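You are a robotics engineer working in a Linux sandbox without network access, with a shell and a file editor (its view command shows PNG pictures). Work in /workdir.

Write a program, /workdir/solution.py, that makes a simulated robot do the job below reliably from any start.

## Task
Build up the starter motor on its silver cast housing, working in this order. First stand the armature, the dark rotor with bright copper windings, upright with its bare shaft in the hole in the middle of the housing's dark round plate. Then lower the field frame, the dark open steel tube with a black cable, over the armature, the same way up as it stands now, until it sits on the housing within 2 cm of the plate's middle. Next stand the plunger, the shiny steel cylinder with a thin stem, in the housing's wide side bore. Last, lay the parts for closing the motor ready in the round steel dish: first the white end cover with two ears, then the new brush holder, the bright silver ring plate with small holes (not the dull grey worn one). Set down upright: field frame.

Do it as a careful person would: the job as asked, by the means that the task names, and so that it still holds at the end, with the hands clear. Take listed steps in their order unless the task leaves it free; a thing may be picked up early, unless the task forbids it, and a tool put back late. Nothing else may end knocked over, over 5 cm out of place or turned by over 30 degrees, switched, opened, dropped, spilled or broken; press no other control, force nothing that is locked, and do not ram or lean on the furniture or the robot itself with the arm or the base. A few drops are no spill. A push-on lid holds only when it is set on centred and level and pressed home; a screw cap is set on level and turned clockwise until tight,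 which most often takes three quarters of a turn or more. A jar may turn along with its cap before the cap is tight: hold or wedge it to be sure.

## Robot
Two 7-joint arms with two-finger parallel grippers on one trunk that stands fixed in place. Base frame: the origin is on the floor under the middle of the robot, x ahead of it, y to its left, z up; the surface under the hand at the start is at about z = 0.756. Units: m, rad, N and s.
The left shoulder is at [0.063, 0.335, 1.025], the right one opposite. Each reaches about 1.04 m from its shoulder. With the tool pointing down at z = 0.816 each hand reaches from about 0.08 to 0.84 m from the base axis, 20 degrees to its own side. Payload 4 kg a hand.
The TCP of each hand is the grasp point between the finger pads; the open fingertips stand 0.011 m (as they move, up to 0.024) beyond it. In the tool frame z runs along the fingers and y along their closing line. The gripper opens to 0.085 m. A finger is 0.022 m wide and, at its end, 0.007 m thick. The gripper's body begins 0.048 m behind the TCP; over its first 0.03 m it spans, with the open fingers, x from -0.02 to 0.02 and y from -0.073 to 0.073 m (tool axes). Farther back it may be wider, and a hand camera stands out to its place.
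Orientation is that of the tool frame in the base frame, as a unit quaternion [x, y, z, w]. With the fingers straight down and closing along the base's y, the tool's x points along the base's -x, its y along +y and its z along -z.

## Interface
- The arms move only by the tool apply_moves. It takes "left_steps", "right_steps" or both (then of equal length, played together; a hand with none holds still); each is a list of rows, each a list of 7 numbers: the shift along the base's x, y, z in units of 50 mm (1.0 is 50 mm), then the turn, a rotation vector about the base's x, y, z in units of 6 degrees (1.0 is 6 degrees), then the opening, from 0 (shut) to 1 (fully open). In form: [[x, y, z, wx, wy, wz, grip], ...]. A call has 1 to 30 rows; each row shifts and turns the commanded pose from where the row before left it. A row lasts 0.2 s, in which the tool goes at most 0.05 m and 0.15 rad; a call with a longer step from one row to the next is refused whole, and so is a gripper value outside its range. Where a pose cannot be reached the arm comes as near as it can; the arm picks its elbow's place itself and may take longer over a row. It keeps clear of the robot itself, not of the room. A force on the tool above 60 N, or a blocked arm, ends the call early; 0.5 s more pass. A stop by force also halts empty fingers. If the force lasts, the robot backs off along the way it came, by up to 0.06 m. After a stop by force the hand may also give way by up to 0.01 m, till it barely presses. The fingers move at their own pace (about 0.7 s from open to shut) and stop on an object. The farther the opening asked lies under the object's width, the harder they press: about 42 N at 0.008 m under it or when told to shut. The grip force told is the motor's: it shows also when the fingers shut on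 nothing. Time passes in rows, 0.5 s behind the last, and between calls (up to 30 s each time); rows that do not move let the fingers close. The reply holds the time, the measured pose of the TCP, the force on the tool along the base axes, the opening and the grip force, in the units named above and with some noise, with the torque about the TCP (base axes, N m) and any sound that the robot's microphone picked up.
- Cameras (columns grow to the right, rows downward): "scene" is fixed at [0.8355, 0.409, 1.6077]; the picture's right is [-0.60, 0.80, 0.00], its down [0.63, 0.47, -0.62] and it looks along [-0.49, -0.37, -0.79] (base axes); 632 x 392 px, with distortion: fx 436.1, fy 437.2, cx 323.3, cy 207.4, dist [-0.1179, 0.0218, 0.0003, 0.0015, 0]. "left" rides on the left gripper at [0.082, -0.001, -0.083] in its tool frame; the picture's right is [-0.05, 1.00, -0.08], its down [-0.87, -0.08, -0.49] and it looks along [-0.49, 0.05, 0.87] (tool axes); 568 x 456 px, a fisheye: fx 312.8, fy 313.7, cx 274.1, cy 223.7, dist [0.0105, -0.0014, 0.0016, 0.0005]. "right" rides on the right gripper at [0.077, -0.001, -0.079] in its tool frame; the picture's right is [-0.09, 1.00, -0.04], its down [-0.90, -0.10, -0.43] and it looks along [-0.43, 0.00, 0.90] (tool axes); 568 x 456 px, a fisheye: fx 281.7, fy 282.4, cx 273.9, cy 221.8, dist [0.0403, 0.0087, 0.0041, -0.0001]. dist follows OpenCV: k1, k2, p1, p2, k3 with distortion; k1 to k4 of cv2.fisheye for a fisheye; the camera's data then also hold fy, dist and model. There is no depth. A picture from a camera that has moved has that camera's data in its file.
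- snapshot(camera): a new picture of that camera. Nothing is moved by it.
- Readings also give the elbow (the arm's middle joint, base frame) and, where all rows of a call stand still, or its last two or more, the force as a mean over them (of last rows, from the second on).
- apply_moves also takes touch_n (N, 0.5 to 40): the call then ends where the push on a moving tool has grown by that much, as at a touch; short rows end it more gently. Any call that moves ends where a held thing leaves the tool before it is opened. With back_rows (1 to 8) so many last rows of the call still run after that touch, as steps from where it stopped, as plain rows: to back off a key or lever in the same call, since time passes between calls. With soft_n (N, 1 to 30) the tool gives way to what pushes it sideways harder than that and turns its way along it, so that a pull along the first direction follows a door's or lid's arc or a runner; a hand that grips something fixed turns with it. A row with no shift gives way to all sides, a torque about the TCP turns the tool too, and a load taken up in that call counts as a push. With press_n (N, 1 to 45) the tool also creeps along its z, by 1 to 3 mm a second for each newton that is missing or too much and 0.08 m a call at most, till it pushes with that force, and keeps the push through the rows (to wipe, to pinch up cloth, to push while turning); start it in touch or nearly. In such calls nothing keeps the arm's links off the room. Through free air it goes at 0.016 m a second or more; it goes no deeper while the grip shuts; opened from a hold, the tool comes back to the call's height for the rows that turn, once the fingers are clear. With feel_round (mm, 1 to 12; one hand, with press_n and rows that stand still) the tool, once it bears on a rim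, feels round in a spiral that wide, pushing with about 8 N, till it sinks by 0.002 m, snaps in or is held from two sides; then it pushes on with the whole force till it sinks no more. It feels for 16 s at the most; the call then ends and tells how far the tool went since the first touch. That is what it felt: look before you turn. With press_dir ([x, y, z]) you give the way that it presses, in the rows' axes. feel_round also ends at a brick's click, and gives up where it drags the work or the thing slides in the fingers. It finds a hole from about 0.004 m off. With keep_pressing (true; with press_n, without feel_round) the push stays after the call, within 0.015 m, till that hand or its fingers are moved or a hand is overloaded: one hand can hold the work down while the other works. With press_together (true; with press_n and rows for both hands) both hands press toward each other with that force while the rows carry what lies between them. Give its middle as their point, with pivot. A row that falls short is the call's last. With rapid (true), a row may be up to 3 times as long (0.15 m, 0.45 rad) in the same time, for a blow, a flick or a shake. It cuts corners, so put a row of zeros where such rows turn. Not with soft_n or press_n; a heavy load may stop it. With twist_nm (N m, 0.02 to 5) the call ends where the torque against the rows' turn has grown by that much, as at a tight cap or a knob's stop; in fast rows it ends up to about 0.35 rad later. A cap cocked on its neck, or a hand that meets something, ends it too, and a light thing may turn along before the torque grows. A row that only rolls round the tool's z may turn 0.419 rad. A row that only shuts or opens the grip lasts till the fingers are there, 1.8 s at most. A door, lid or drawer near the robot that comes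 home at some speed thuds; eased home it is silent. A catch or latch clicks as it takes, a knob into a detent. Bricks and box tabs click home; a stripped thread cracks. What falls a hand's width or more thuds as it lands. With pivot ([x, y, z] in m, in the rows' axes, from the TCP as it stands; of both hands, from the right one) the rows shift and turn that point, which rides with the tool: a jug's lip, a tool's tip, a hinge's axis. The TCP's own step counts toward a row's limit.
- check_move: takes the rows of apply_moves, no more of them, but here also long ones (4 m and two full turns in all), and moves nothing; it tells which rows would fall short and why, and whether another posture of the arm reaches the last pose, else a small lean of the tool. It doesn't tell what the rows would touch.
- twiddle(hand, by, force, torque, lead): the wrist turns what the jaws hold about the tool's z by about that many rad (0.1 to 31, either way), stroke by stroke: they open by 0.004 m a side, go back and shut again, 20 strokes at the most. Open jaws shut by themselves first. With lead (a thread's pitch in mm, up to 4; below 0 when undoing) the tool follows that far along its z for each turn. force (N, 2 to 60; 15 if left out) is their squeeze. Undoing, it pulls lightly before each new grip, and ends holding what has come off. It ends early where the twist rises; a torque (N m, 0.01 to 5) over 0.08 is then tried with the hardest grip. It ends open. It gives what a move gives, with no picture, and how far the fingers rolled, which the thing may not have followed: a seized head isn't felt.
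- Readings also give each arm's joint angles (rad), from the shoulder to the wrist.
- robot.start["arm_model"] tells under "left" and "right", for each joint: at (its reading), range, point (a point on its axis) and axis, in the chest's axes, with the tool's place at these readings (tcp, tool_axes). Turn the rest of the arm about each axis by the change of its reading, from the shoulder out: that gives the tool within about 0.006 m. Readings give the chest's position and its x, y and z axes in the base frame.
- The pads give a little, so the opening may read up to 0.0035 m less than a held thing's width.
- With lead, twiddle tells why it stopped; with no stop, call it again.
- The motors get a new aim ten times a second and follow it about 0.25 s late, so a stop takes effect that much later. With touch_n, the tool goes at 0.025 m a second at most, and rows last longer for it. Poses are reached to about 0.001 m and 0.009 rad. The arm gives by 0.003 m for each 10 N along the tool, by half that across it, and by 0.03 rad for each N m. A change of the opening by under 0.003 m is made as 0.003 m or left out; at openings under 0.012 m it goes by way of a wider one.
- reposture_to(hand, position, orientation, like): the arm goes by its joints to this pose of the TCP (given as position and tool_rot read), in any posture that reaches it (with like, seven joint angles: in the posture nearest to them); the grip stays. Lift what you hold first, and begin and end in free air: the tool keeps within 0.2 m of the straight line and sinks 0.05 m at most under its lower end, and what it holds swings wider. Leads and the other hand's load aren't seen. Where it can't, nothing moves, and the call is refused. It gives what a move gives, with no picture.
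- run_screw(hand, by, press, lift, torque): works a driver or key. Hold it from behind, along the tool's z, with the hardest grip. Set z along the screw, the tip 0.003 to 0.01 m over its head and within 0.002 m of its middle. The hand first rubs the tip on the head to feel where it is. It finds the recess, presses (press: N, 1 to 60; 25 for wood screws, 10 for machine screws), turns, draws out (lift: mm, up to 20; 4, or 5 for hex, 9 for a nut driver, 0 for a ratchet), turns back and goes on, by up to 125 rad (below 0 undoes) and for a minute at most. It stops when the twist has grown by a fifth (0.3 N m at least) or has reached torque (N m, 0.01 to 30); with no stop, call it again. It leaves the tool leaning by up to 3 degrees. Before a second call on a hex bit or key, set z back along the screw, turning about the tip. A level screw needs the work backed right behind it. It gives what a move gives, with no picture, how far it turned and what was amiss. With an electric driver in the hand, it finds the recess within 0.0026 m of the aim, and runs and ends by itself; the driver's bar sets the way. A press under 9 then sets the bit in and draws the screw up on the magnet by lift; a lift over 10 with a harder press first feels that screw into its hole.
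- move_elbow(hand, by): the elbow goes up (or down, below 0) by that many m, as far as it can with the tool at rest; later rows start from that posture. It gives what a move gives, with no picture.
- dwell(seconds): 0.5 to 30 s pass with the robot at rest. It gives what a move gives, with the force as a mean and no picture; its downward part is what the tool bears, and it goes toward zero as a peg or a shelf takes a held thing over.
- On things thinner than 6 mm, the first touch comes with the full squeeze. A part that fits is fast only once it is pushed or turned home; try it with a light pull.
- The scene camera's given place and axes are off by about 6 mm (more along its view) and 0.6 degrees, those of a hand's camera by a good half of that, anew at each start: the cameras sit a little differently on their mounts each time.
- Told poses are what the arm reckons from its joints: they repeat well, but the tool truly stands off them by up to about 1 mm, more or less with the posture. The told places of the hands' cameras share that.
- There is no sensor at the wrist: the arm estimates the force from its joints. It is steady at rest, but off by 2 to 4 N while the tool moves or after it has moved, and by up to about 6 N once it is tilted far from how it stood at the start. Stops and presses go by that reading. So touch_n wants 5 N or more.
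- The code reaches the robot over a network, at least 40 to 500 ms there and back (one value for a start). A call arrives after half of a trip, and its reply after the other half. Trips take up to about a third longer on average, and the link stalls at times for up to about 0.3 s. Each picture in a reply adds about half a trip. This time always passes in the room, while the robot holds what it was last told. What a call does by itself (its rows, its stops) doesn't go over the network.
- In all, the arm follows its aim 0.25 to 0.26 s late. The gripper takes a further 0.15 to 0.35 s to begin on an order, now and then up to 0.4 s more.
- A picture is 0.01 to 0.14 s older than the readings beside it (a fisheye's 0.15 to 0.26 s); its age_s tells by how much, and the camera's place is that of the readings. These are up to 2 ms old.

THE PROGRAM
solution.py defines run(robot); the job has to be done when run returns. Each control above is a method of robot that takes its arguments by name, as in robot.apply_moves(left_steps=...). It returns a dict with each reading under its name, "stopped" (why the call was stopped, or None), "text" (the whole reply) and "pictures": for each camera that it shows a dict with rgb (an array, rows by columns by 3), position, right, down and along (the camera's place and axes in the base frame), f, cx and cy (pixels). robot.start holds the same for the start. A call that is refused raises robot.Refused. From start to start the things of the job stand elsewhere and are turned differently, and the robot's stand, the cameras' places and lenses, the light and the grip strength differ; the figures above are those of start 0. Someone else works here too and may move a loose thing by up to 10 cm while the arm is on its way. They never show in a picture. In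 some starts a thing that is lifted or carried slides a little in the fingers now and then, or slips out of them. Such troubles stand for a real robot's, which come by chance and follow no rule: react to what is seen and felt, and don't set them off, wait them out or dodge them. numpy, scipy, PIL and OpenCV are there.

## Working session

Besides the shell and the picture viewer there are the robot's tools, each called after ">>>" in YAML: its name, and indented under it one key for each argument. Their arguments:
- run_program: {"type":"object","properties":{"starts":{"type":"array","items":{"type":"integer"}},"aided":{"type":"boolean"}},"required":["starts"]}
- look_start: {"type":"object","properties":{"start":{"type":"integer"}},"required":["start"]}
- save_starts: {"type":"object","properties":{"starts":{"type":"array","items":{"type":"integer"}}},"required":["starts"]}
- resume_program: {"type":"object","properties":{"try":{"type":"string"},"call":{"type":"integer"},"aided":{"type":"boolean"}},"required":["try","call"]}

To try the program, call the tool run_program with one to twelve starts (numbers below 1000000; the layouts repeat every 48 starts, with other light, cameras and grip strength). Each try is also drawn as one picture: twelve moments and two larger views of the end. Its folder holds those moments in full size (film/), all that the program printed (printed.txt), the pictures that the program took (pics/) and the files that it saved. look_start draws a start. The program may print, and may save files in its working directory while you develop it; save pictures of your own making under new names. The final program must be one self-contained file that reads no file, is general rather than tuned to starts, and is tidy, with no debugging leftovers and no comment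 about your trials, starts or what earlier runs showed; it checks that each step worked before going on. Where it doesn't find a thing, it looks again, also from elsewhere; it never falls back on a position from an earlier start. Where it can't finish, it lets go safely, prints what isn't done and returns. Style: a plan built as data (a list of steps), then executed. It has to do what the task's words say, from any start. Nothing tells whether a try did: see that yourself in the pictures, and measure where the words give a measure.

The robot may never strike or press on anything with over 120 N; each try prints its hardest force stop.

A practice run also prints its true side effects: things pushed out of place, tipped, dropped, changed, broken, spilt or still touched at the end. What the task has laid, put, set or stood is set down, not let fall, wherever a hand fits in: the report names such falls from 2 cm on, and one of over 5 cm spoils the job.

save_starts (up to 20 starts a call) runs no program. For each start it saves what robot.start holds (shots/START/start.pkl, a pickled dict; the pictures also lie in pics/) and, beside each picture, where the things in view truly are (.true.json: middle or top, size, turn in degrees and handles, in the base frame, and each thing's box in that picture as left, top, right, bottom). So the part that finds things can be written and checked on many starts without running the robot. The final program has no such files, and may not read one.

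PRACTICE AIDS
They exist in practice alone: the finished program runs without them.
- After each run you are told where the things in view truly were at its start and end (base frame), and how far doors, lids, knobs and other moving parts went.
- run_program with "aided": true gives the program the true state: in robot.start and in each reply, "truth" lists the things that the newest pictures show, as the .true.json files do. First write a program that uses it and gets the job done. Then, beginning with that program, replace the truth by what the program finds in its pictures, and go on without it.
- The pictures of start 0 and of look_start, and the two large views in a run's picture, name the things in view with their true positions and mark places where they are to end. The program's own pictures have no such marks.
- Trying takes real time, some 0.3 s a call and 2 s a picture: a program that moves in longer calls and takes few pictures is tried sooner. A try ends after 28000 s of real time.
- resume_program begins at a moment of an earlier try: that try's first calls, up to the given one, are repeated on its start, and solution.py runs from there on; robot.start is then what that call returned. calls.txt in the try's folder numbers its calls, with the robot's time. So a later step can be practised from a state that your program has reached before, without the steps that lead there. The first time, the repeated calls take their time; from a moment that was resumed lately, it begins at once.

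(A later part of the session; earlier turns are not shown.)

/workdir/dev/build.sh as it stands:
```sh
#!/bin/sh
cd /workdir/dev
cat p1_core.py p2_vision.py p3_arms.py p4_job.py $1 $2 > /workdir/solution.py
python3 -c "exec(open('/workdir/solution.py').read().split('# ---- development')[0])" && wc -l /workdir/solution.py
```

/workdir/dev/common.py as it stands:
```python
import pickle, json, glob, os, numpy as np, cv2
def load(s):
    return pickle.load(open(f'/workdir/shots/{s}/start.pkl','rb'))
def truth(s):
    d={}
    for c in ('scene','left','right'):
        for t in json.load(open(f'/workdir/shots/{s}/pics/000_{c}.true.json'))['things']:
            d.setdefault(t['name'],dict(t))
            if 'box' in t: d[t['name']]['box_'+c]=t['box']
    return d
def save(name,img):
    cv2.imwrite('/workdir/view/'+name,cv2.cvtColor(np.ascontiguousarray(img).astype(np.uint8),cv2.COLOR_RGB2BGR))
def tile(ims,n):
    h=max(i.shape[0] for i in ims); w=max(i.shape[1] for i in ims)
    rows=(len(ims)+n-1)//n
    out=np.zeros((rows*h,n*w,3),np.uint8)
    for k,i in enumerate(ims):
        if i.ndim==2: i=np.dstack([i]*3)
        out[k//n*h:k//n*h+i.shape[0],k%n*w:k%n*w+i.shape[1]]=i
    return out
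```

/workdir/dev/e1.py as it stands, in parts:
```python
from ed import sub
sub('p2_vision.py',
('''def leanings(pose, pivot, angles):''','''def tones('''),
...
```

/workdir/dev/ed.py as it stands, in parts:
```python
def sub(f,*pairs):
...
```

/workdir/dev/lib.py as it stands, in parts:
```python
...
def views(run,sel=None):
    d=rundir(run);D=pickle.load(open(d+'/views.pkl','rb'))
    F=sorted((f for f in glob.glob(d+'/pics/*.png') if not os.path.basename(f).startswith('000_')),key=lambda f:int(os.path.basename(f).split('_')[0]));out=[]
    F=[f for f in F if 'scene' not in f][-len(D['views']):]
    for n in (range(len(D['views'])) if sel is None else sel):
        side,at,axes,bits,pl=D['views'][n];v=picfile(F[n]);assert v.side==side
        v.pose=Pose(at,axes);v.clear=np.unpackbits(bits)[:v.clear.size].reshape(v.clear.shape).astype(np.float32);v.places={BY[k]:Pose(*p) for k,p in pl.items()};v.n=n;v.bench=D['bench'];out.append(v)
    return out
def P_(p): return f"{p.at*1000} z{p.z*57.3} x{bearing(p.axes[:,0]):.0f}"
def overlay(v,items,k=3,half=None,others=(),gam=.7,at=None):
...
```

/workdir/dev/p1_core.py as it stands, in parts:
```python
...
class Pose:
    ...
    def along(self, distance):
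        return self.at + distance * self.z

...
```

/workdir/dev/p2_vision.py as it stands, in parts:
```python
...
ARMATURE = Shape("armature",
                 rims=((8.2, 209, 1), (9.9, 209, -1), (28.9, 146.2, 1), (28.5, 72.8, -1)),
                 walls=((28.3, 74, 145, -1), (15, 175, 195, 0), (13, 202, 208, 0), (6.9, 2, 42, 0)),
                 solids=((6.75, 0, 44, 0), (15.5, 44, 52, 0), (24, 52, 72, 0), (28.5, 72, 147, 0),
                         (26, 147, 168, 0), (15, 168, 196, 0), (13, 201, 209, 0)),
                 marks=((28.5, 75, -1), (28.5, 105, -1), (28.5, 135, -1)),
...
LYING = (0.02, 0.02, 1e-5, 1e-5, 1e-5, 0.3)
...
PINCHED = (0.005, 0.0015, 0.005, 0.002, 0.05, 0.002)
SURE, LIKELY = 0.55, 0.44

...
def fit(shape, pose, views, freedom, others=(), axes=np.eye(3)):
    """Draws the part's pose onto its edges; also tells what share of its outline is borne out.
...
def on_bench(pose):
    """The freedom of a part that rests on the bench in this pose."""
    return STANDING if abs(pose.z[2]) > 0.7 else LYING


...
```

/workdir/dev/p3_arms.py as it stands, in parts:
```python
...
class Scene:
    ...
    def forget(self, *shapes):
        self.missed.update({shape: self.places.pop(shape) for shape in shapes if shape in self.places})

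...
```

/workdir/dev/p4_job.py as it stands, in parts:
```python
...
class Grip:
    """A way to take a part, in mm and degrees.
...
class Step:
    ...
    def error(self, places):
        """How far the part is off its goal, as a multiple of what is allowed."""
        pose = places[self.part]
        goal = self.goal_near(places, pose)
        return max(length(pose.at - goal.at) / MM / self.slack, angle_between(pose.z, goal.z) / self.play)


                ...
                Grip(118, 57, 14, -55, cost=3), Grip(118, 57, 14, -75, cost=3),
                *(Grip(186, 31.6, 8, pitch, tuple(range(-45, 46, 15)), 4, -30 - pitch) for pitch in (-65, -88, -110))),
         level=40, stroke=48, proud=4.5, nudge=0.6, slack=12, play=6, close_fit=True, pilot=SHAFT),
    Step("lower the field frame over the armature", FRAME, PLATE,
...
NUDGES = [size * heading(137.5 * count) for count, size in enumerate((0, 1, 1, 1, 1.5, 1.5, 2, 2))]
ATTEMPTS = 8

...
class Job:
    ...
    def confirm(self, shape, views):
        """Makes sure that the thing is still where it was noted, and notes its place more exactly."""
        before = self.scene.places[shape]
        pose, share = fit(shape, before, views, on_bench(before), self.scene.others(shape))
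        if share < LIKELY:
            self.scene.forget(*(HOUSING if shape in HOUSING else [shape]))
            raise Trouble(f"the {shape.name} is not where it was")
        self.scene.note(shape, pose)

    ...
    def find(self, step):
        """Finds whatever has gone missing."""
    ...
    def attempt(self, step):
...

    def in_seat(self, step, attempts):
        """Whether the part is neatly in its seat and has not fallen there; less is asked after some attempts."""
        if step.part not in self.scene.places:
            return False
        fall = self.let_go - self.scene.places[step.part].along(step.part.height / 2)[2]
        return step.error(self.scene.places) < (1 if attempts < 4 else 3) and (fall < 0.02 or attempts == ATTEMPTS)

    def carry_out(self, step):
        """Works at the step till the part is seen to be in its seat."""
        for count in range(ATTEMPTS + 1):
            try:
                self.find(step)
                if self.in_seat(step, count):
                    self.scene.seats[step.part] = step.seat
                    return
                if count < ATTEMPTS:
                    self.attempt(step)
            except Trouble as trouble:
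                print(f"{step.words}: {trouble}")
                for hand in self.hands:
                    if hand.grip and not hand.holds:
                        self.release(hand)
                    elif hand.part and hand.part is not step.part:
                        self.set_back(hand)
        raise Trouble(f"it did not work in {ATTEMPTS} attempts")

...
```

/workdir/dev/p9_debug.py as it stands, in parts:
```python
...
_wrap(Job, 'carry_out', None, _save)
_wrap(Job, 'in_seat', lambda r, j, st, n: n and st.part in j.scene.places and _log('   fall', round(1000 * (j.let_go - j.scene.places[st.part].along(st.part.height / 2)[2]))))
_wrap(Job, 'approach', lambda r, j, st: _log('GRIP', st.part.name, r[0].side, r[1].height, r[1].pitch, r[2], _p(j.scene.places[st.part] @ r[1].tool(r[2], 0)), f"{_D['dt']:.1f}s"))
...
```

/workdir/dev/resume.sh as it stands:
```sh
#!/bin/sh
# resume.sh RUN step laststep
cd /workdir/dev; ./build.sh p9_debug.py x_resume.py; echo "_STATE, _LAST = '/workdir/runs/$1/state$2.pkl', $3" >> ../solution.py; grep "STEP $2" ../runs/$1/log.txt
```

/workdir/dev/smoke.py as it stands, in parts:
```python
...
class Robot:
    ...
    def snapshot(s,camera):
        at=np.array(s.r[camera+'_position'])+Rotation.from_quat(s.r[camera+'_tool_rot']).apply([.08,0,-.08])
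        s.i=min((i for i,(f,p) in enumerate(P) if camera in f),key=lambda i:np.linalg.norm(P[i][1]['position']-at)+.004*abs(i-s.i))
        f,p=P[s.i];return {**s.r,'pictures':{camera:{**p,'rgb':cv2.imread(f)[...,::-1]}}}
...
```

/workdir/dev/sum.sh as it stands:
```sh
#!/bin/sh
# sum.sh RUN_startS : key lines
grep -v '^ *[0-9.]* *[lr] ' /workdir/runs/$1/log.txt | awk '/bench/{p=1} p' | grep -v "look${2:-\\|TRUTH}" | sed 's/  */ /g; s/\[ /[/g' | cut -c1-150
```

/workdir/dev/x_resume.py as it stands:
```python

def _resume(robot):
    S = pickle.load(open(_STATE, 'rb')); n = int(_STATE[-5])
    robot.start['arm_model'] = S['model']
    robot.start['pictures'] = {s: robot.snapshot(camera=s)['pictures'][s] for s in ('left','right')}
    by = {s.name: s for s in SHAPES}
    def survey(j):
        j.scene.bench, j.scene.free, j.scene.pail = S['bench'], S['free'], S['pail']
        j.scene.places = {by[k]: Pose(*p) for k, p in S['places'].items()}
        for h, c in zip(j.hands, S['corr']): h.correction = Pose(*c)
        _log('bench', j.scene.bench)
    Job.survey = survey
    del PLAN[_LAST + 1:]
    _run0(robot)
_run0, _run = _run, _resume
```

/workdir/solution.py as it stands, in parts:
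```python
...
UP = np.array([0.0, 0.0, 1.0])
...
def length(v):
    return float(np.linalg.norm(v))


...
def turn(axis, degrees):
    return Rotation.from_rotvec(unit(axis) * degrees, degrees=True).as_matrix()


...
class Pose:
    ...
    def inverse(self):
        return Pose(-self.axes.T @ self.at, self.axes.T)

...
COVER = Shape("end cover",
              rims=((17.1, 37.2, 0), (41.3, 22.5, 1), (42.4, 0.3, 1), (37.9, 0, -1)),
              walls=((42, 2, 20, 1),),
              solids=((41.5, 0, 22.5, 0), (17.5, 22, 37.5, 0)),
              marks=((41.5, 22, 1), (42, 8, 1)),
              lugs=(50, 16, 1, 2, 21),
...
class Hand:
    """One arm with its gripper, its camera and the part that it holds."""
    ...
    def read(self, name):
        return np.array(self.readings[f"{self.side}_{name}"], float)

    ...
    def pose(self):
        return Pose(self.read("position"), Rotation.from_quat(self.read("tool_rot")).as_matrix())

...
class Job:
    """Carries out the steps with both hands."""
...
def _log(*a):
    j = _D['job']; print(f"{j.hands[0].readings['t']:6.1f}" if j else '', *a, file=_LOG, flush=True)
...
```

```bash
cd /workdir/dev; cat > t35.py <<'EOF'
from lib import *
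V=views('047_start129',[18,19,20,21,22,26,30,34])
ims=[]
for v in V:
    pl=v.places if ARMATURE in v.places else V[4].places
    p,s=fit(ARMATURE,pl[ARMATURE],[v],LYING,[(k,q) for k,q in pl.items() if k is not ARMATURE])
    print(v.n,P_(p),s)
    ims.append(overlay(v,[(ARMATURE,p)],k=1,half=160))
save('a.png',np.vstack([np.hstack(ims[:4]),np.hstack(ims[4:])]))
EOF
python3 t35.py
```

```text
18 [ 603.3 -478.7  787.6] z[43.1 37.8  0. ] x39 0.37575867275812075
19 [ 600.9 -473.9  787.6] z[44.1 36.5  0. ] x40 0.572499246446995
20 [ 598.1 -471.6  787.6] z[45.1 35.3  0. ] x38 0.6023381974202251
21 [ 598.3 -471.9  787.6] z[45.4 35.   0. ] x38 0.5084251278691295
22 [ 604.2 -477.8  787.6] z[43.  37.9  0. ] x42 0.42138634681933756
26 [ 602.7 -476.2  787.6] z[43.7 37.1  0. ] x55 0.4800445784128768
30 [ 624.3 -465.   801. ] z[45.7 34.3 -4.6] x-149 0.4230838864896372
34 [ 625.6 -470.2  787.6] z[45.  35.5  0. ] x39 0.41863517171062875
```

View /workdir/view/a.png

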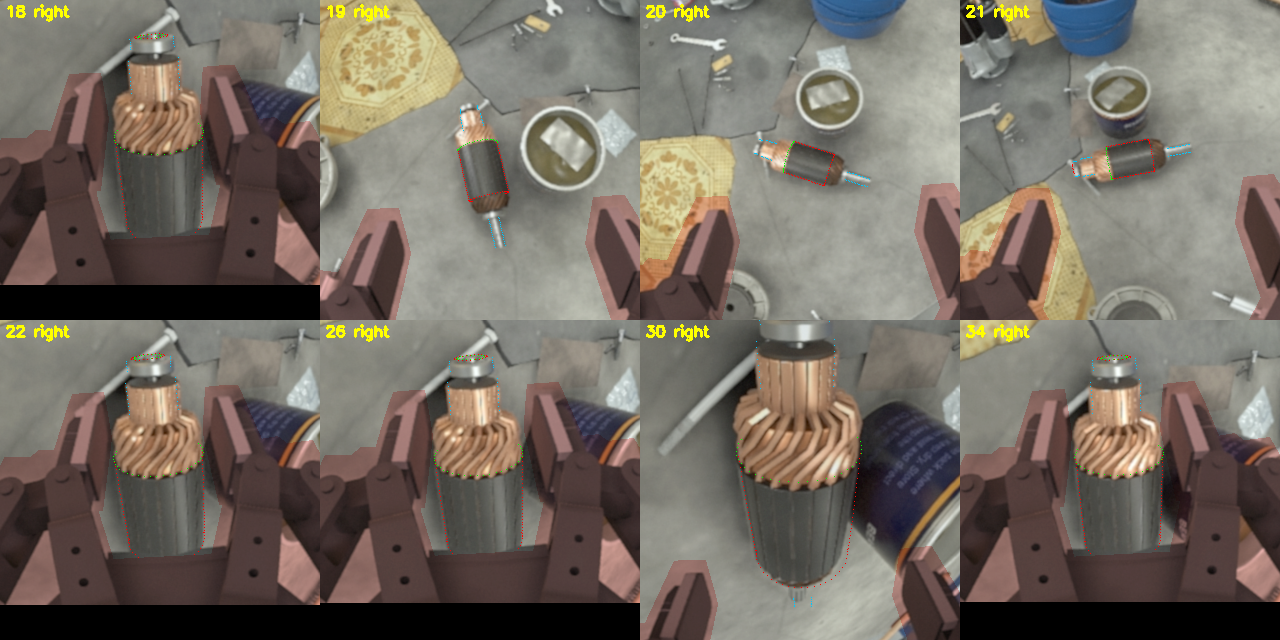

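```bash
cd /workdir/runs; grep -H "not where it was" 0[2-4]*/log.txt | sed 's/  */ /g' | cut -c1-120; echo; grep -h "confirm" 0[3-4]*/log.txt | sed 's/.*confirm //; s/\] \[.*//; s/ \[/:/' | awk -F: '{a[$1]=a[$1]" "$2} END{for(k in a){n=split(a[k],v," "); cmd="echo "a[k]" | tr \" \" \"\\n\" | sort | head -8 | tr \"\\n\" \" \""; cmd | getline s; print k, n, s}}'
```

```text
027_start21/log.txt: 418.2 TROUBLE the side bore is not where it was [0.19]
028_start5/log.txt: 423.8 TROUBLE the end cover is not where it was [0.08]
028_start5/log.txt: 545.6 TROUBLE the end cover is not where it was [0.31]
028_start5/log.txt: 571.9 TROUBLE the end cover is not where it was [0.32]
028_start5/log.txt: 598.8 TROUBLE the end cover is not where it was [0.33]
028_start5/log.txt: 626.4 TROUBLE the end cover is not where it was [0.28]
028_start5/log.txt: 653.3 TROUBLE the end cover is not where it was [0.31]
028_start8/log.txt: 413.3 TROUBLE the end cover is not where it was [0.07]
032_start5/log.txt: 462.7 TROUBLE the brush holder is not where it was [0.09]
033_start20/log.txt: 273.4 TROUBLE the armature is not where it was [0.05]
034_start20/log.txt: 273.2 TROUBLE the armature is not where it was [0.07]
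036_start110/log.txt: 417.8 TROUBLE the end cover is not where it was [0.11]
043_start120/log.txt: 128.2 TROUBLE the armature is not where it was [0.11]
043_start120/log.txt: 156.9 TROUBLE the armature is not where it was [0.43]
044_start120/log.txt: 128.3 TROUBLE the armature is not where it was [0.1]
044_start120/log.txt: 157.3 TROUBLE the armature is not where it was [0.41]
045_start132/log.txt: 339.7 TROUBLE the end cover is not where it was [0.11]
045_start134/log.txt: 352.4 TROUBLE the end cover is not where it was [0.05]
045_start135/log.txt: 423.1 TROUBLE the end cover is not where it was [0.31]
045_start135/log.txt: 508.5 TROUBLE the end cover is not where it was [0.41]
045_start135/log.txt: 540.2 TROUBLE the end cover is not where it was [0.33]
045_start135/log.txt: 623.2 TROUBLE the end cover is not where it was [0.3]
046_start135/log.txt: 402.5 TROUBLE the end cover is not where it was [0.06]
047_start129/log.txt: 158.3 TROUBLE the armature is not where it was [0.38]
047_start129/log.txt: 186.9 TROUBLE the armature is not where it was [0.42]
047_start129/log.txt: 268.0 TROUBLE the armature is not where it was [0.42]
047_start129/log.txt: 297.5 TROUBLE the armature is not where it was [0.42]

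dish 81 0.59 0.6 0.62 0.65 0.65 0.65 0.66 0.67 
brush holder 53 0.55 0.62 0.69 0.88 0.9 0.91 0.92 0.92 
armature 59 0.46 0.46 0.48 0.55 0.58 0.61 0.63 0.63 
plunger 41 0.55 0.56 0.57 0.57 0.58 0.58 0.59 0.59 
end cover 60 0.48 0.49 0.53 0.66 0.71 0.73 0.73 0.74 
side bore 53 0.59 0.61 0.62 0.62 0.63 0.63 0.63 0.64 
field frame 43 0.53 0.57 0.58 0.58 0.6 0.6 0.62 0.62 
housing 174 0.44 0.57 0.57 0.6 0.61 0.62 0.62 0.64 
```

```bash
cd /workdir/dev; cat > /tmp/e.py <<'EOF'
from ed import sub
sub('p2_vision.py', 'SURE, LIKELY = 0.55, 0.44', 'SURE, LIKELY, FAINT = 0.55, 0.44, 0.3')
sub('p4_job.py', '''        if share < LIKELY:
            self.scene.forget(''', '''        if share < (FAINT if on_bench(before) is LYING else LIKELY):
            self.scene.forget(''',
'''                *(Grip(186, 31.6, 8, pitch, tuple(range(-45, 46, 15)), 4, -30 - pitch) for pitch in (-65, -88, -110))),
''', '''                *(Grip(height, 31.6, 8, pitch, tuple(range(-45, 46, 15)), cost, swing=-30 - pitch)
                  for height, pitch, cost in ((184, -65, 4), (184, -88, 4.5), (186, -110, 5.5)))),
''',
'ATTEMPTS = 8', 'ATTEMPTS = 10',
('    def in_seat(', '            except Trouble as trouble:\n                print(f"{step.words}'),
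'''    def in_seat(self, step, lenient):
        """Whether the part is in its seat, neatly unless lenient, and has not fallen there."""
        if step.part not in self.scene.places:
            return False
        fall = self.let_go - self.scene.places[step.part].along(step.part.height / 2)[2]
        return step.error(self.scene.places) < (3 if lenient else 1) and fall < 0.02

    def carry_out(self, step):
        """Works at the step till the part is seen to be in its seat."""
        settings = 0
        for count in range(ATTEMPTS + 1):
            try:
                self.find(step)
                if self.in_seat(step, lenient=settings >= 4 or count == ATTEMPTS):
                    self.scene.seats[step.part] = step.seat
                    return
                if count < ATTEMPTS:
                    self.attempt(step)
                    settings += 1
''')
EOF
PYTHONPATH=. python3 /tmp/e.py; cat ed.py; sed -n '/def in_seat/,/def clear/p' p4_job.py; cat x_piv.py; grep -n "" ../runs/047_start129/calls.txt | sed -n 46,66p | cut -c1-120
```

```text
def sub(f,*pairs):
    s=open('/workdir/dev/'+f).read()
    for a,b in zip(pairs[::2],pairs[1::2]):
        if isinstance(a,tuple):
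            assert s.count(a[0])==1,(s.count(a[0]),a[0]);i=s.index(a[0]);j=s.index(a[1],i) if a[1] else len(s);s=s[:i]+b+s[j:]
        else:
            assert s.count(a)==1,(s.count(a),a);s=s.replace(a,b)
    open('/workdir/dev/'+f,'w').write(s)
    def in_seat(self, step, lenient):
        """Whether the part is in its seat, neatly unless lenient, and has not fallen there."""
        if step.part not in self.scene.places:
            return False
        fall = self.let_go - self.scene.places[step.part].along(step.part.height / 2)[2]
        return step.error(self.scene.places) < (3 if lenient else 1) and fall < 0.02

    def carry_out(self, step):
        """Works at the step till the part is seen to be in its seat."""
        settings = 0
        for count in range(ATTEMPTS + 1):
            try:
                self.find(step)
                if self.in_seat(step, lenient=settings >= 4 or count == ATTEMPTS):
                    self.scene.seats[step.part] = step.seat
                    return
                if count < ATTEMPTS:
                    self.attempt(step)
                    settings += 1
            except Trouble as trouble:
                print(f"{step.words}: {trouble}")
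                for hand in self.hands:
                    if hand.grip and not hand.holds:
                        self.release(hand)
                    elif hand.part and hand.part is not step.part:
                        self.set_back(hand)
        raise Trouble(f"it did not work in {ATTEMPTS} attempts")

    def clear(self):


def _run(robot):
    S = pickle.load(open('/workdir/runs/038_start120/state0.pkl', 'rb'))
    robot.start['arm_model'] = S['model']
    robot.start['pictures'] = {c: robot.snapshot(camera=c)['pictures'][c] for c in ('left', 'right')}
    job = Job(robot); hand = job.hands[1]; b = job.scene.bench = S['bench']
    hand.correction = Pose(*S['corr'][1])
    def tr():
        r = robot.snapshot(camera='scene')
        print([(t['centre'], t['tilt'], t['foot_top_z']) for t in r['truth'] if t['name'] == 'armature'], hand.pose.at * 1000, hand.width, hand.read('wrist_force'), hand.read('grip_force'))
    d = heading(37); foot = np.array([.642, -.428, b + .0285]) - .1055 * d
    place = Pose(foot, turn(UP, 37) @ turn([0, 1, 0], 90))
    g = Grip(186, 31.6, 8, -88)
    tool = min((place @ g.tool(s) for s in (-35, 35)), key=lambda p: p.z[1]); side = 35 if np.allclose(tool.at, (place @ g.tool(35)).at) else -35
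    print(_p(tool))
    hand.opening = 0.046
    hand.go(Pose(tool.along(-0.08), tool.axes).at_height(1.0), Pose(tool.along(-0.08), tool.axes))
    print(hand.feel(tool, 10)); hand.go(tool, speed=0.02)
    hand.set_opening(0.037); hand.set_opening(0.016); tr()
    for a0, a1 in ((12, 25), (25, 45), (45, 60), (60, 75), (75, 90)):
        way = [place.turned(turn(np.cross(d, UP), a), place.at).at_height(b + max(0.0285 * np.cos(np.radians(a)) - 0.072 * np.sin(np.radians(a)), 0.007 * np.cos(np.radians(a))))
               @ Grip(186, 31.6, 8, -88 + a * 88 / 90).tool(side * min(1, (90 - a) / 65)) for a in np.linspace(a0, a1, 4)[1:]]
        hand.go(*way, speed=0.05); tr()
    hand.go(hand.pose.shifted(0.04 * UP), speed=0.03); tr()
    robot.dwell(seconds=5); tr()
46:46 117.7 s apply_moves
47:47 118.1 s check_move
48:48 121.6 s apply_moves
49:49 123.2 s apply_moves
50:50 125.3 s apply_moves
51:51 127.9 s apply_moves
52:52 128.5 s check_move
53:53 133.0 s apply_moves
54:54 133.3 s snapshot
55:55 134.0 s check_move
56:56 138.1 s apply_moves
57:57 138.4 s snapshot
58:58 139.0 s check_move
59:59 143.2 s apply_moves
60:60 143.5 s snapshot
61:61 147.8 s check_move
62:62 151.9 s apply_moves
63:63 152.9 s reposture_to
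64:64 153.7 s check_move
65:65 158.3 s apply_moves
66:66 158.5 s snapshot
```

```bash
cd /workdir/dev; ./resume.sh 047_start129 0 0; cat >> ../solution.py <<'EOF'
_go = Hand.go
def _tr(h):
    r = h.robot.snapshot(camera='scene')
    for t in r['truth']:
        if t['name'] == 'armature':
            _log('ARC', np.array(t['centre'])*1000, t['yaw'], t['tilt'], t['foot_top_z'], 'tcp', h.pose.at * 1000, 'in tool', h.pose.inverse()(np.array(t['centre']))*1000, round(1000*length(np.array(t['centre'])-h.pose.along(0.015)),1), round(h.width*1000,1), h.read('wrist_force'))
def _go2(h, *goals, **k):
    if len(goals) != 9: return _go(h, *goals, **k)
    _tr(h)
    for g in goals:
        _go(h, g, **k); _tr(h)
Hand.go = _go2
_find = Job.find
def _f(j, st):
    if not hasattr(j, 'once'):
        j.once = 1; j.scene.places[ARMATURE] = Pose(np.array([.5999, -.4757, .7876]), turn(UP, 40) @ turn([0, 1, 0], 90))
    _find(j, st)
Job.find = _f
def _stop(j, st, h): _tr(h); raise KeyError
Job.put = _stop
EOF
```

```text
1590 /workdir/solution.py
  65.8 STEP 0 armature call 34
```

>>> resume_program:
  try: "047_start129"
  call: 63
  aided: true

```text
start 129: the program ran to its end; ended at 154 s after 2 calls; force stops 0; side effects: none; picture: runs/048_start129/film.png
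truly, at the start (base frame, m): armature middle [0.461, -0.456, 0.864], turned 173.0 degrees; housing bearing bore top [0.549, -0.174, 0.798], turned -91.0 degrees; field frame middle [0.57, 0.053, 0.826], turned -87.0 degrees; field frame seat top [0.549, -0.174, 0.84], turned -91.0 degrees; solenoid plunger middle [0.414, -0.267, 0.77], turned -90.0 degrees; plunger bore top [0.508, -0.067, 0.776], turned -91.0 degrees; end cover middle [0.78, 0.325, 0.777], turned -111.0 degrees; screw dish top [0.476, 0.327, 0.772], turned 163.0 degrees; brush holder middle [0.377, 0.034, 0.768], turned -102.0 degrees; drive housing middle [0.532, -0.127, 0.801], turned -91.0 degrees; field lead middle [0.531, 0.0, 0.799]; number three carbon brush middle [0.381, 0.055, 0.767], slid to -0.0 (shut 0.0, open 0.007); number two carbon brush middle [0.397, 0.03, 0.767], slid to -0.0 (shut 0.0, open 0.007); number four carbon brush middle [0.356, 0.039, 0.767], slid to -0.0 (shut 0.0, open 0.007); number one carbon brush middle [0.372, 0.014, 0.767], slid to -0.0 (shut 0.0, open 0.007); shift lever middle [0.511, -0.076, 0.793], turned to -0.0 degrees (shut 0.0, open 25.0)
truly, at the end (base frame, m): armature middle [0.682, -0.407, 0.787], turned 130.0 degrees; housing bearing bore top [0.55, -0.169, 0.798], turned -88.0 degrees; field frame middle [0.57, 0.053, 0.826], turned -87.0 degrees; field frame seat top [0.55, -0.169, 0.84], turned -88.0 degrees; solenoid plunger middle [0.414, -0.267, 0.77], turned -90.0 degrees; plunger bore top [0.504, -0.063, 0.776], turned -88.0 degrees; end cover middle [0.78, 0.325, 0.777], turned -111.0 degrees; screw dish top [0.476, 0.327, 0.772], turned 163.0 degrees; brush holder middle [0.377, 0.034, 0.768], turned -102.0 degrees; empty pail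 middle [0.543, 0.657, 0.87], turned 87.0 degrees; steel parts dish middle [0.476, 0.327, 0.779], turned 163.0 degrees
truly, parts that move: number three carbon brush slides from 0 (shut) to 7 (open) mm: -0 at the start, -0 to -0 on the way, -0 at the end; number two carbon brush slides from 0 (shut) to 7 (open) mm: -0 at the start, -0 to -0 on the way, -0 at the end; number four carbon brush slides from 0 (shut) to 7 (open) mm: -0 at the start, -0 to -0 on the way, -0 at the end; number one carbon brush slides from 0 (shut) to 7 (open) mm: -0 at the start, -0 to -0 on the way, -0 at the end; shift lever turns from 0 (shut) to 25 (open) degrees: -0 at the start, -0 to -0 on the way, -0 at the end
1493, in run
    job.carry_out(open_steps[0])
    ~~~~~~~~~~~~~^^^^^^^^^^^^^^^
  File "solution.py", line 1522, in g
    t = _time.process_time(); r = f(*a, **k); _D['dt'] = _time.process_time() - t
                                  ~^^^^^^^^^
  File "solution.py", line 1465, in carry_out
    if self.in_seat(step, lenient=settings >= 4 or count == ATTEMPTS):
       ~~~~~~~~~~~~^^^^^^^^^^^^^^^^^^^^^^^^^^^^^^^^^^^^^^^^^^^^^^^^^^
  File "solution.py", line 1523, in g
    if after: after(r, *a, **k)
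              ~~~~~^^^^^^^^^^^^
TypeError: <lambda>() got an unexpected keyword argument 'lenient'
```

```bash
cd /workdir/dev; sed -i "s/lambda r, j, st, n: n and st.part in j.scene.places/lambda r, j, st, lenient: j.let_go and st.part in j.scene.places and st.error(j.scene.places) < 3/" p9_debug.py ../solution.py; grep -c lenient ../solution.py
```

```text
5
```

>>> resume_program:
  try: "047_start129"
  call: 63
  aided: true

```text
start 129: the program ran to its end; ended at 196 s after 31 calls; force stops 0; side effects: armature is still touched; picture: runs/049_start129/film.png
truly, at the start (base frame, m): armature middle [0.461, -0.456, 0.864], turned 173.0 degrees; housing bearing bore top [0.549, -0.174, 0.798], turned -91.0 degrees; field frame middle [0.57, 0.053, 0.826], turned -87.0 degrees; field frame seat top [0.549, -0.174, 0.84], turned -91.0 degrees; solenoid plunger middle [0.414, -0.267, 0.77], turned -90.0 degrees; plunger bore top [0.508, -0.067, 0.776], turned -91.0 degrees; end cover middle [0.78, 0.325, 0.777], turned -111.0 degrees; screw dish top [0.476, 0.327, 0.772], turned 163.0 degrees; brush holder middle [0.377, 0.034, 0.768], turned -102.0 degrees; drive housing middle [0.532, -0.127, 0.801], turned -91.0 degrees; field lead middle [0.531, 0.0, 0.799]; number three carbon brush middle [0.381, 0.055, 0.767], slid to -0.0 (shut 0.0, open 0.007); number two carbon brush middle [0.397, 0.03, 0.767], slid to -0.0 (shut 0.0, open 0.007); number four carbon brush middle [0.356, 0.039, 0.767], slid to -0.0 (shut 0.0, open 0.007); number one carbon brush middle [0.372, 0.014, 0.767], slid to -0.0 (shut 0.0, open 0.007); shift lever middle [0.511, -0.076, 0.793], turned to -0.0 degrees (shut 0.0, open 25.0)
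truly, at the end (base frame, m): armature middle [0.596, -0.482, 0.896], turned -96.0 degrees; housing bearing bore top [0.55, -0.169, 0.798], turned -88.0 degrees; field frame middle [0.57, 0.053, 0.826], turned -87.0 degrees; field frame seat top [0.55, -0.169, 0.84], turned -88.0 degrees; solenoid plunger middle [0.414, -0.267, 0.77], turned -90.0 degrees; plunger bore top [0.504, -0.063, 0.776], turned -88.0 degrees; end cover middle [0.78, 0.325, 0.777], turned -111.0 degrees; screw dish top [0.476, 0.327, 0.772], turned 163.0 degrees; brush holder middle [0.377, 0.034, 0.768], turned -102.0 degrees; foil seal middle [0.761, -0.493, 0.827], its own corners [[0.752, -0.456, 0.826], [0.733, -0.519, 0.827], [0.769, -0.53, 0.827], [0.789, -0.467, 0.828]], 100% lying open; grease tin middle [0.749, -0.489, 0.802], turned -95.0 degrees; six by eighty-five millimetre hex bolt middle [0.749, -0.345, 0.762], turned 70.0 degrees; emery strip middle [0.821, -0.45, 0.761], its own corners [[0.779, -0.423, 0.759], [0.825, -0.5, 0.758], [0.863, -0.478, 0.761], [0.817, -0.401, 0.763]], 100% lying open; screw bag middle [0.839, -0.559, 0.761]; empty pail middle [0.543, 0.657, 0.87], turned 87.0 degrees; alternator rotor middle [0.886, -0.655, 0.898], turned -91.0 degrees
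truly, parts that move: number three carbon brush slides from 0 (shut) to 7 (open) mm: -0 at the start, -0 to -0 on the way, -0 at the end; number two carbon brush slides from 0 (shut) to 7 (open) mm: -0 at the start, -0 to -0 on the way, -0 at the end; number four carbon brush slides from 0 (shut) to 7 (open) mm: -0 at the start, -0 to -0 on the way, -0 at the end; number one carbon brush slides from 0 (shut) to 7 (open) mm: -0 at the start, -0 to -0 on the way, -0 at the end; shift lever turns from 0 (shut) to 25 (open) degrees: -0 at the start, -0 to -0 on the way, -0 at the end
le "solution.py", line 1493, in run
    job.carry_out(open_steps[0])
    ~~~~~~~~~~~~~^^^^^^^^^^^^^^^
  File "solution.py", line 1522, in g
    t = _time.process_time(); r = f(*a, **k); _D['dt'] = _time.process_time() - t
                                  ~^^^^^^^^^
  File "solution.py", line 1469, in carry_out
    self.attempt(step)
    ~~~~~~~~~~~~^^^^^^
  File "solution.py", line 1446, in attempt
    self.put(step, hand)
    ~~~~~~~~^^^^^^^^^^^^
  File "solution.py", line 1610, in _stop
    def _stop(j, st, h): _tr(h); raise KeyError
                                 ^^^^^^^^^^^^^^
KeyError
```

```bash
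cd /workdir/dev; grep "ARC\|GRIP\|TROUBLE\|confirm" ../runs/049_start129/log.txt | sed 's/  */ /g'
```

```text
 159.3 GRIP armature right 184 -88 -45 [ 734.5 -349. 798.1] z[ 24.5 -32.3 -40.5] x39 0.5s
 159.3 confirm armature [0.7] [ 0.6 -2.1 0. ]
 169.7 ARC [ 684. -411. 787.] 130.0 90 [0.754, 0.82] tcp [ 736.7 -351.9 798.5] in tool [-77.8 -0.3 18.7] 77.9 31.5 [3.3 1.2 8.1]
 172.2 ARC [ 681. -414. 795.] -143.0 76 [0.74, 0.849] tcp [ 732.1 -354.1 825.9] in tool [-77.8 -0.2 33.3] 79.9 31.5 [ 1.6 -1.3 -3.9]
 174.8 ARC [ 681. -418. 810.] -121.0 64 [0.736, 0.885] tcp [ 727.6 -361.4 857.3] in tool [-74.9 -0.5 44.7] 80.6 31.5 [ 0.5 -0.1 -4.8]
 177.4 ARC [ 675. -422. 825.] -116.0 54 [0.736, 0.914] tcp [ 717.1 -371.2 884.9] in tool [-71.4 -0.7 53.3] 81.0 31.5 [-0.4 -1.6 -4.3]
 179.9 ARC [ 667. -427. 839.] -114.0 44 [0.738, 0.939] tcp [ 703.6 -384.5 908.9] in tool [-68.2 0.3 58.1] 80.7 31.5 [ 0.9 -1.4 -5.2]
 182.5 ARC [ 656. -434. 849.] -112.0 35 [0.741, 0.957] tcp [ 686.2 -400.6 928. ] in tool [-63.7 0.2 64.9] 80.9 31.5 [ 3.2 -0.8 -3.1]
 185.0 ARC [ 643. -443. 858.] -109.0 24 [0.746, 0.97] tcp [ 665.3 -420.2 944.4] in tool [-58.1 0.1 71.5] 81.0 31.5 [ 0.5 -0.3 -4.6]
 187.6 ARC [ 631. -452. 863.] -106.0 13 [0.751, 0.974] tcp [ 643.3 -439.3 954. ] in tool [-51.8 0.4 76.9] 80.7 31.5 [ 1.5 -0.6 -7. ]
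 190.2 ARC [ 617. -465. 868.] -101.0 2 [0.761, 0.974] tcp [ 618.7 -460.5 961.2] in tool [-45.1 0.2 81.7] 80.5 31.5 [ 0.6 0.6 -9.5]
 192.8 ARC [ 596. -481. 867.] -96.0 1 [0.76, 0.973] tcp [ 595. -483. 960.7] in tool [-45.1 -0.6 82.2] 80.9 31.5 [ -1.1 0.2 -10.5]
 195.9 ARC [ 596. -482. 896.] -96.0 1 [0.79, 1.003] tcp [ 594.9 -483.3 990.4] in tool [-45.8 -0. 82.6] 81.6 31.5 [ -0.1 0. -10.4]
```

```bash
cd /workdir/dev; ./resume.sh 045_start129 3 4; ./sum.sh 045_start129 " " | sed -n '/STEP 3/,$p' | head -30; awk '$2>575 && $2<592' ../runs/045_start129/calls.txt
```

```text
1590 /workdir/solution.py
 539.6 STEP 3 end cover call 268
 539.6 STEP 3 end cover call 268
 562.5 GRIP end cover left 33 -20 270 [773. 327.6 810.9] z[18.3 -7. -53.8] x-21 0.3s
 562.5 confirm end cover [0.83] [0.1 -0.5 -0. ]
 562.5 TRUTH end cover [0.78, 0.325, 0.777] -111.0 0 [0.758, 0.796]
 582.6 TROUBLE the end cover has slipped from the fingers [469.9 343.2 842.3] []
 589.1 SEARCH end cover
 608.0 settle grease tin False [0.0, 0.0, 0.0, 0.0, 0.0, 0.0] 0.0s
 608.0 settle end cover [465.9 337. 772.3] z[0.3 -1.9 57.3] x27 [0.68, 0.67, 0.67, 0.66, 0.65, 0.65] 5.9s
 608.0 TRUTH end cover [0.466, 0.336, 0.791] 26.0 0 [0.772, 0.81]
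 608.0 ERROR end cover 0.68
 608.0 STEP 4 brush holder call 298
 628.3 GRIP brush holder left 17 0 315 [376.6 35.1 778.1] z[-0. 0. -57.3] x-45 1.9s
 628.3 confirm brush holder [0.93] [-0.6 -0.5 -0. ]
 628.3 TRUTH brush holder [0.377, 0.034, 0.768] -102.0 0 [0.758, 0.777]
 646.9 confirm dish [0.72] [-1.3 -0.2 0. ]
 646.9 TRUTH steel parts dish [0.476, 0.327, 0.779] 164.0 0 [0.758, 0.8]
 646.9 hold [-0.1 0.1 18.8] z[0.2 0.4 -57.3] x-45 -> [-0.7 0.6 18.8] z[0.7 0.4 -57.3] x-45 [0.9, 0.44, 0.42, 0.41, 0.41, 0.4]
 646.9 TRUTH brush holder [0.491, 0.304, 0.872] -121.0 32 [0.837, 0.908]
 663.1 settle brush holder [484.9 307.5 792.2] z[12.2 -33.4 44.9] x-7 [0.93, 0.92, 0.92, 0.92, 0.92, 0.92] 0.9s
 663.1 TRUTH brush holder [0.488, 0.302, 0.799] -124.0 39 [0.758, 0.84]
 663.1 ERROR brush holder 0.3
 668.9 END
283 576.2 s apply_moves
284 576.5 s check_move
285 582.6 s apply_moves
286 584.4 s apply_moves
287 586.5 s apply_moves
288 589.1 s apply_moves
289 589.6 s check_move
```

```bash
cd /workdir/dev; cat >> ../solution.py <<'EOF'
_find = Job.find
def _f(j, st):
    if not hasattr(j, 'once'):
        j.once = 1; j.scene.places[COVER] = Pose(np.array([.4699, .3432, .8423])); j.scene.forget(COVER); j.let_go = 0.861
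    _find(j, st)
Job.find = _f
EOF
sed -i 's/    del PLAN\[_LAST + 1:\]/    del PLAN[_LAST + 1:]; del PLAN[:n]/' ../solution.py
```

```text
(no output)
```

>>> resume_program:
  try: "045_start129"
  call: 288
  aided: true

```text
start 129: the program ran to its end; ended at 722 s after 59 calls; force stops 0; side effects: none; picture: runs/050_start129/film.png
truly, at the start (base frame, m): armature middle [0.461, -0.456, 0.864], turned 173.0 degrees; housing bearing bore top [0.549, -0.174, 0.798], turned -91.0 degrees; field frame middle [0.57, 0.053, 0.826], turned -87.0 degrees; field frame seat top [0.549, -0.174, 0.84], turned -91.0 degrees; solenoid plunger middle [0.414, -0.267, 0.77], turned -90.0 degrees; plunger bore top [0.508, -0.067, 0.776], turned -91.0 degrees; end cover middle [0.78, 0.325, 0.777], turned -111.0 degrees; screw dish top [0.476, 0.327, 0.772], turned 163.0 degrees; brush holder middle [0.377, 0.034, 0.768], turned -102.0 degrees; drive housing middle [0.532, -0.127, 0.801], turned -91.0 degrees; field lead middle [0.531, 0.0, 0.799]; number three carbon brush middle [0.381, 0.055, 0.767], slid to -0.0 (shut 0.0, open 0.007); number two carbon brush middle [0.397, 0.03, 0.767], slid to -0.0 (shut 0.0, open 0.007); number four carbon brush middle [0.356, 0.039, 0.767], slid to -0.0 (shut 0.0, open 0.007); number one carbon brush middle [0.372, 0.014, 0.767], slid to -0.0 (shut 0.0, open 0.007); shift lever middle [0.511, -0.076, 0.793], turned to -0.0 degrees (shut 0.0, open 25.0)
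truly, at the end (base frame, m): armature middle [0.549, -0.175, 0.904], turned -137.0 degrees; housing bearing bore top [0.549, -0.175, 0.798], turned -90.0 degrees; field frame middle [0.553, -0.181, 0.908], turned -55.0 degrees; field frame seat top [0.549, -0.175, 0.84], turned -90.0 degrees; solenoid plunger middle [0.506, -0.068, 0.827], turned -67.0 degrees; plunger bore top [0.506, -0.067, 0.776], turned -90.0 degrees; end cover middle [0.467, 0.345, 0.791], turned 16.0 degrees; screw dish top [0.476, 0.327, 0.772], turned 164.0 degrees; brush holder middle [0.49, 0.302, 0.798], turned -126.0 degrees; empty pail handle middle [0.546, 0.729, 0.899], turned to -0.0 degrees (shut 0.0, open 236.0); empty pail middle [0.543, 0.657, 0.87], turned 87.0 degrees; number four carbon brush middle [0.472, 0.31, 0.806], slid to -0.0 (shut 0.0, open 0.007); number three carbon brush middle [0.501, 0.318, 0.806], slid to -0.0 (shut 0.0, open 0.007); field lead middle [0.548, -0.246, 0.881]; steel parts dish middle [0.476, 0.327, 0.779], turned 164.0 degrees; number one carbon brush middle [0.479, 0.288, 0.789], slid to -0.0 (shut 0.0, open 0.007)
truly, parts that move: number three carbon brush slides from 0 (shut) to 7 (open) mm: -0 at the start, -0 to -0 on the way, -0 at the end; number two carbon brush slides from 0 (shut) to 7 (open) mm: -0 at the start, -0 to -0 on the way, -0 at the end; number four carbon brush slides from 0 (shut) to 7 (open) mm: -0 at the start, -0 to -0 on the way, -0 at the end; number one carbon brush slides from 0 (shut) to 7 (open) mm: -0 at the start, -0 to -0 on the way, -0 at the end; shift lever turns from 0 (shut) to 25 (open) degrees: -0 at the start, -0 to -0 on the way, -0 at the end; empty pail handle turns from 0 (shut) to 236 (open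) degrees: -0 at the start, -0 to -0 on the way, -0 at the end
done: lay the end cover in the dish
done: lay the new brush holder in the dish
```

```bash
cd /workdir/dev; ./sum.sh 050_start129 " "
```

```text
 589.1 bench 0.7591076290088905
 589.1 STEP 0 end cover call 2
 589.1 SEARCH end cover
 609.1 settle grease tin False [0.0, 0.0, 0.0, 0.0, 0.0, 0.0] 0.0s
 609.1 settle end cover [463.8 336.5 772.1] z[4.1 -0.9 57.1] x25 [0.71, 0.71, 0.7, 0.7, 0.7, 0.7] 11.2s
 609.1 TRUTH end cover [0.466, 0.336, 0.791] 26.0 0 [0.772, 0.81]
 609.1 ERROR end cover 0.73
 609.1 ERROR end cover 0.73
 609.1 fall 70
 633.1 GRIP end cover left 31 0 0 [467.2 335.8 819.4] z[-4.1 0.9 -57.1] x25 0.5s
 633.1 confirm end cover [0.64] [-0.6 -1.1 -0. ]
 633.1 TRUTH end cover [0.466, 0.336, 0.791] 26.0 0 [0.772, 0.81]
 649.5 confirm dish [0.57] [-0.4 -0.7 0. ]
 649.5 TRUTH steel parts dish [0.476, 0.327, 0.779] 164.0 0 [0.758, 0.8]
 649.5 hold [-0.1 0.1 48.4] z[0.4 0.1 -57.3] x0 -> [0.3 0.5 49. ] z[-1.9 0.1 -57.3] x0 [0.62, 0.44, 0.44, 0.42, 0.42, 0.39]
 649.5 TRUTH end cover [0.467, 0.345, 0.862] 16.0 4 [0.839, 0.886]
 666.5 settle end cover [467.2 343.1 771.6] z[0. 0.3 57.3] x16 [0.83, 0.83, 0.82, 0.82, 0.82, 0.82] 1.9s
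 666.5 TRUTH end cover [0.467, 0.345, 0.791] 16.0 0 [0.772, 0.81]
 666.5 ERROR end cover 0.22
 666.5 ERROR end cover 0.22
 666.5 fall -1
 666.5 STEP 1 brush holder call 35
 680.6 GRIP brush holder left 17 0 315 [376.6 35.1 778.1] z[-0. 0. -57.3] x-45 2.3s
 680.6 confirm brush holder [0.92] [-0.7 -0.6 -0. ]
 680.6 TRUTH brush holder [0.377, 0.034, 0.768] -102.0 0 [0.758, 0.777]
 699.3 confirm dish [0.77] [-0.6 0.5 -0. ]
 699.3 TRUTH steel parts dish [0.476, 0.327, 0.779] 164.0 0 [0.758, 0.8]
 699.3 hold [0.1 0.1 19.8] z[0.3 0. -57.3] x-45 -> [-0.6 0.7 19.9] z[0.9 0. -57.3] x-45 [0.89, 0.47, 0.42, 0.42, 0.41, 0.4]
 699.3 TRUTH brush holder [0.489, 0.303, 0.872] -122.0 32 [0.837, 0.908]
 715.6 settle brush holder [487.6 307.2 790.8] z[9.7 -30.3 47.6] x-9 [0.94, 0.93, 0.86, 0.86, 0.84, 0.83] 1.1s
 715.6 TRUTH brush holder [0.49, 0.302, 0.798] -126.0 37 [0.759, 0.838]
 715.6 ERROR brush holder 0.25
 715.6 ERROR brush holder 0.25
 715.6 fall 2
 721.6 END
```

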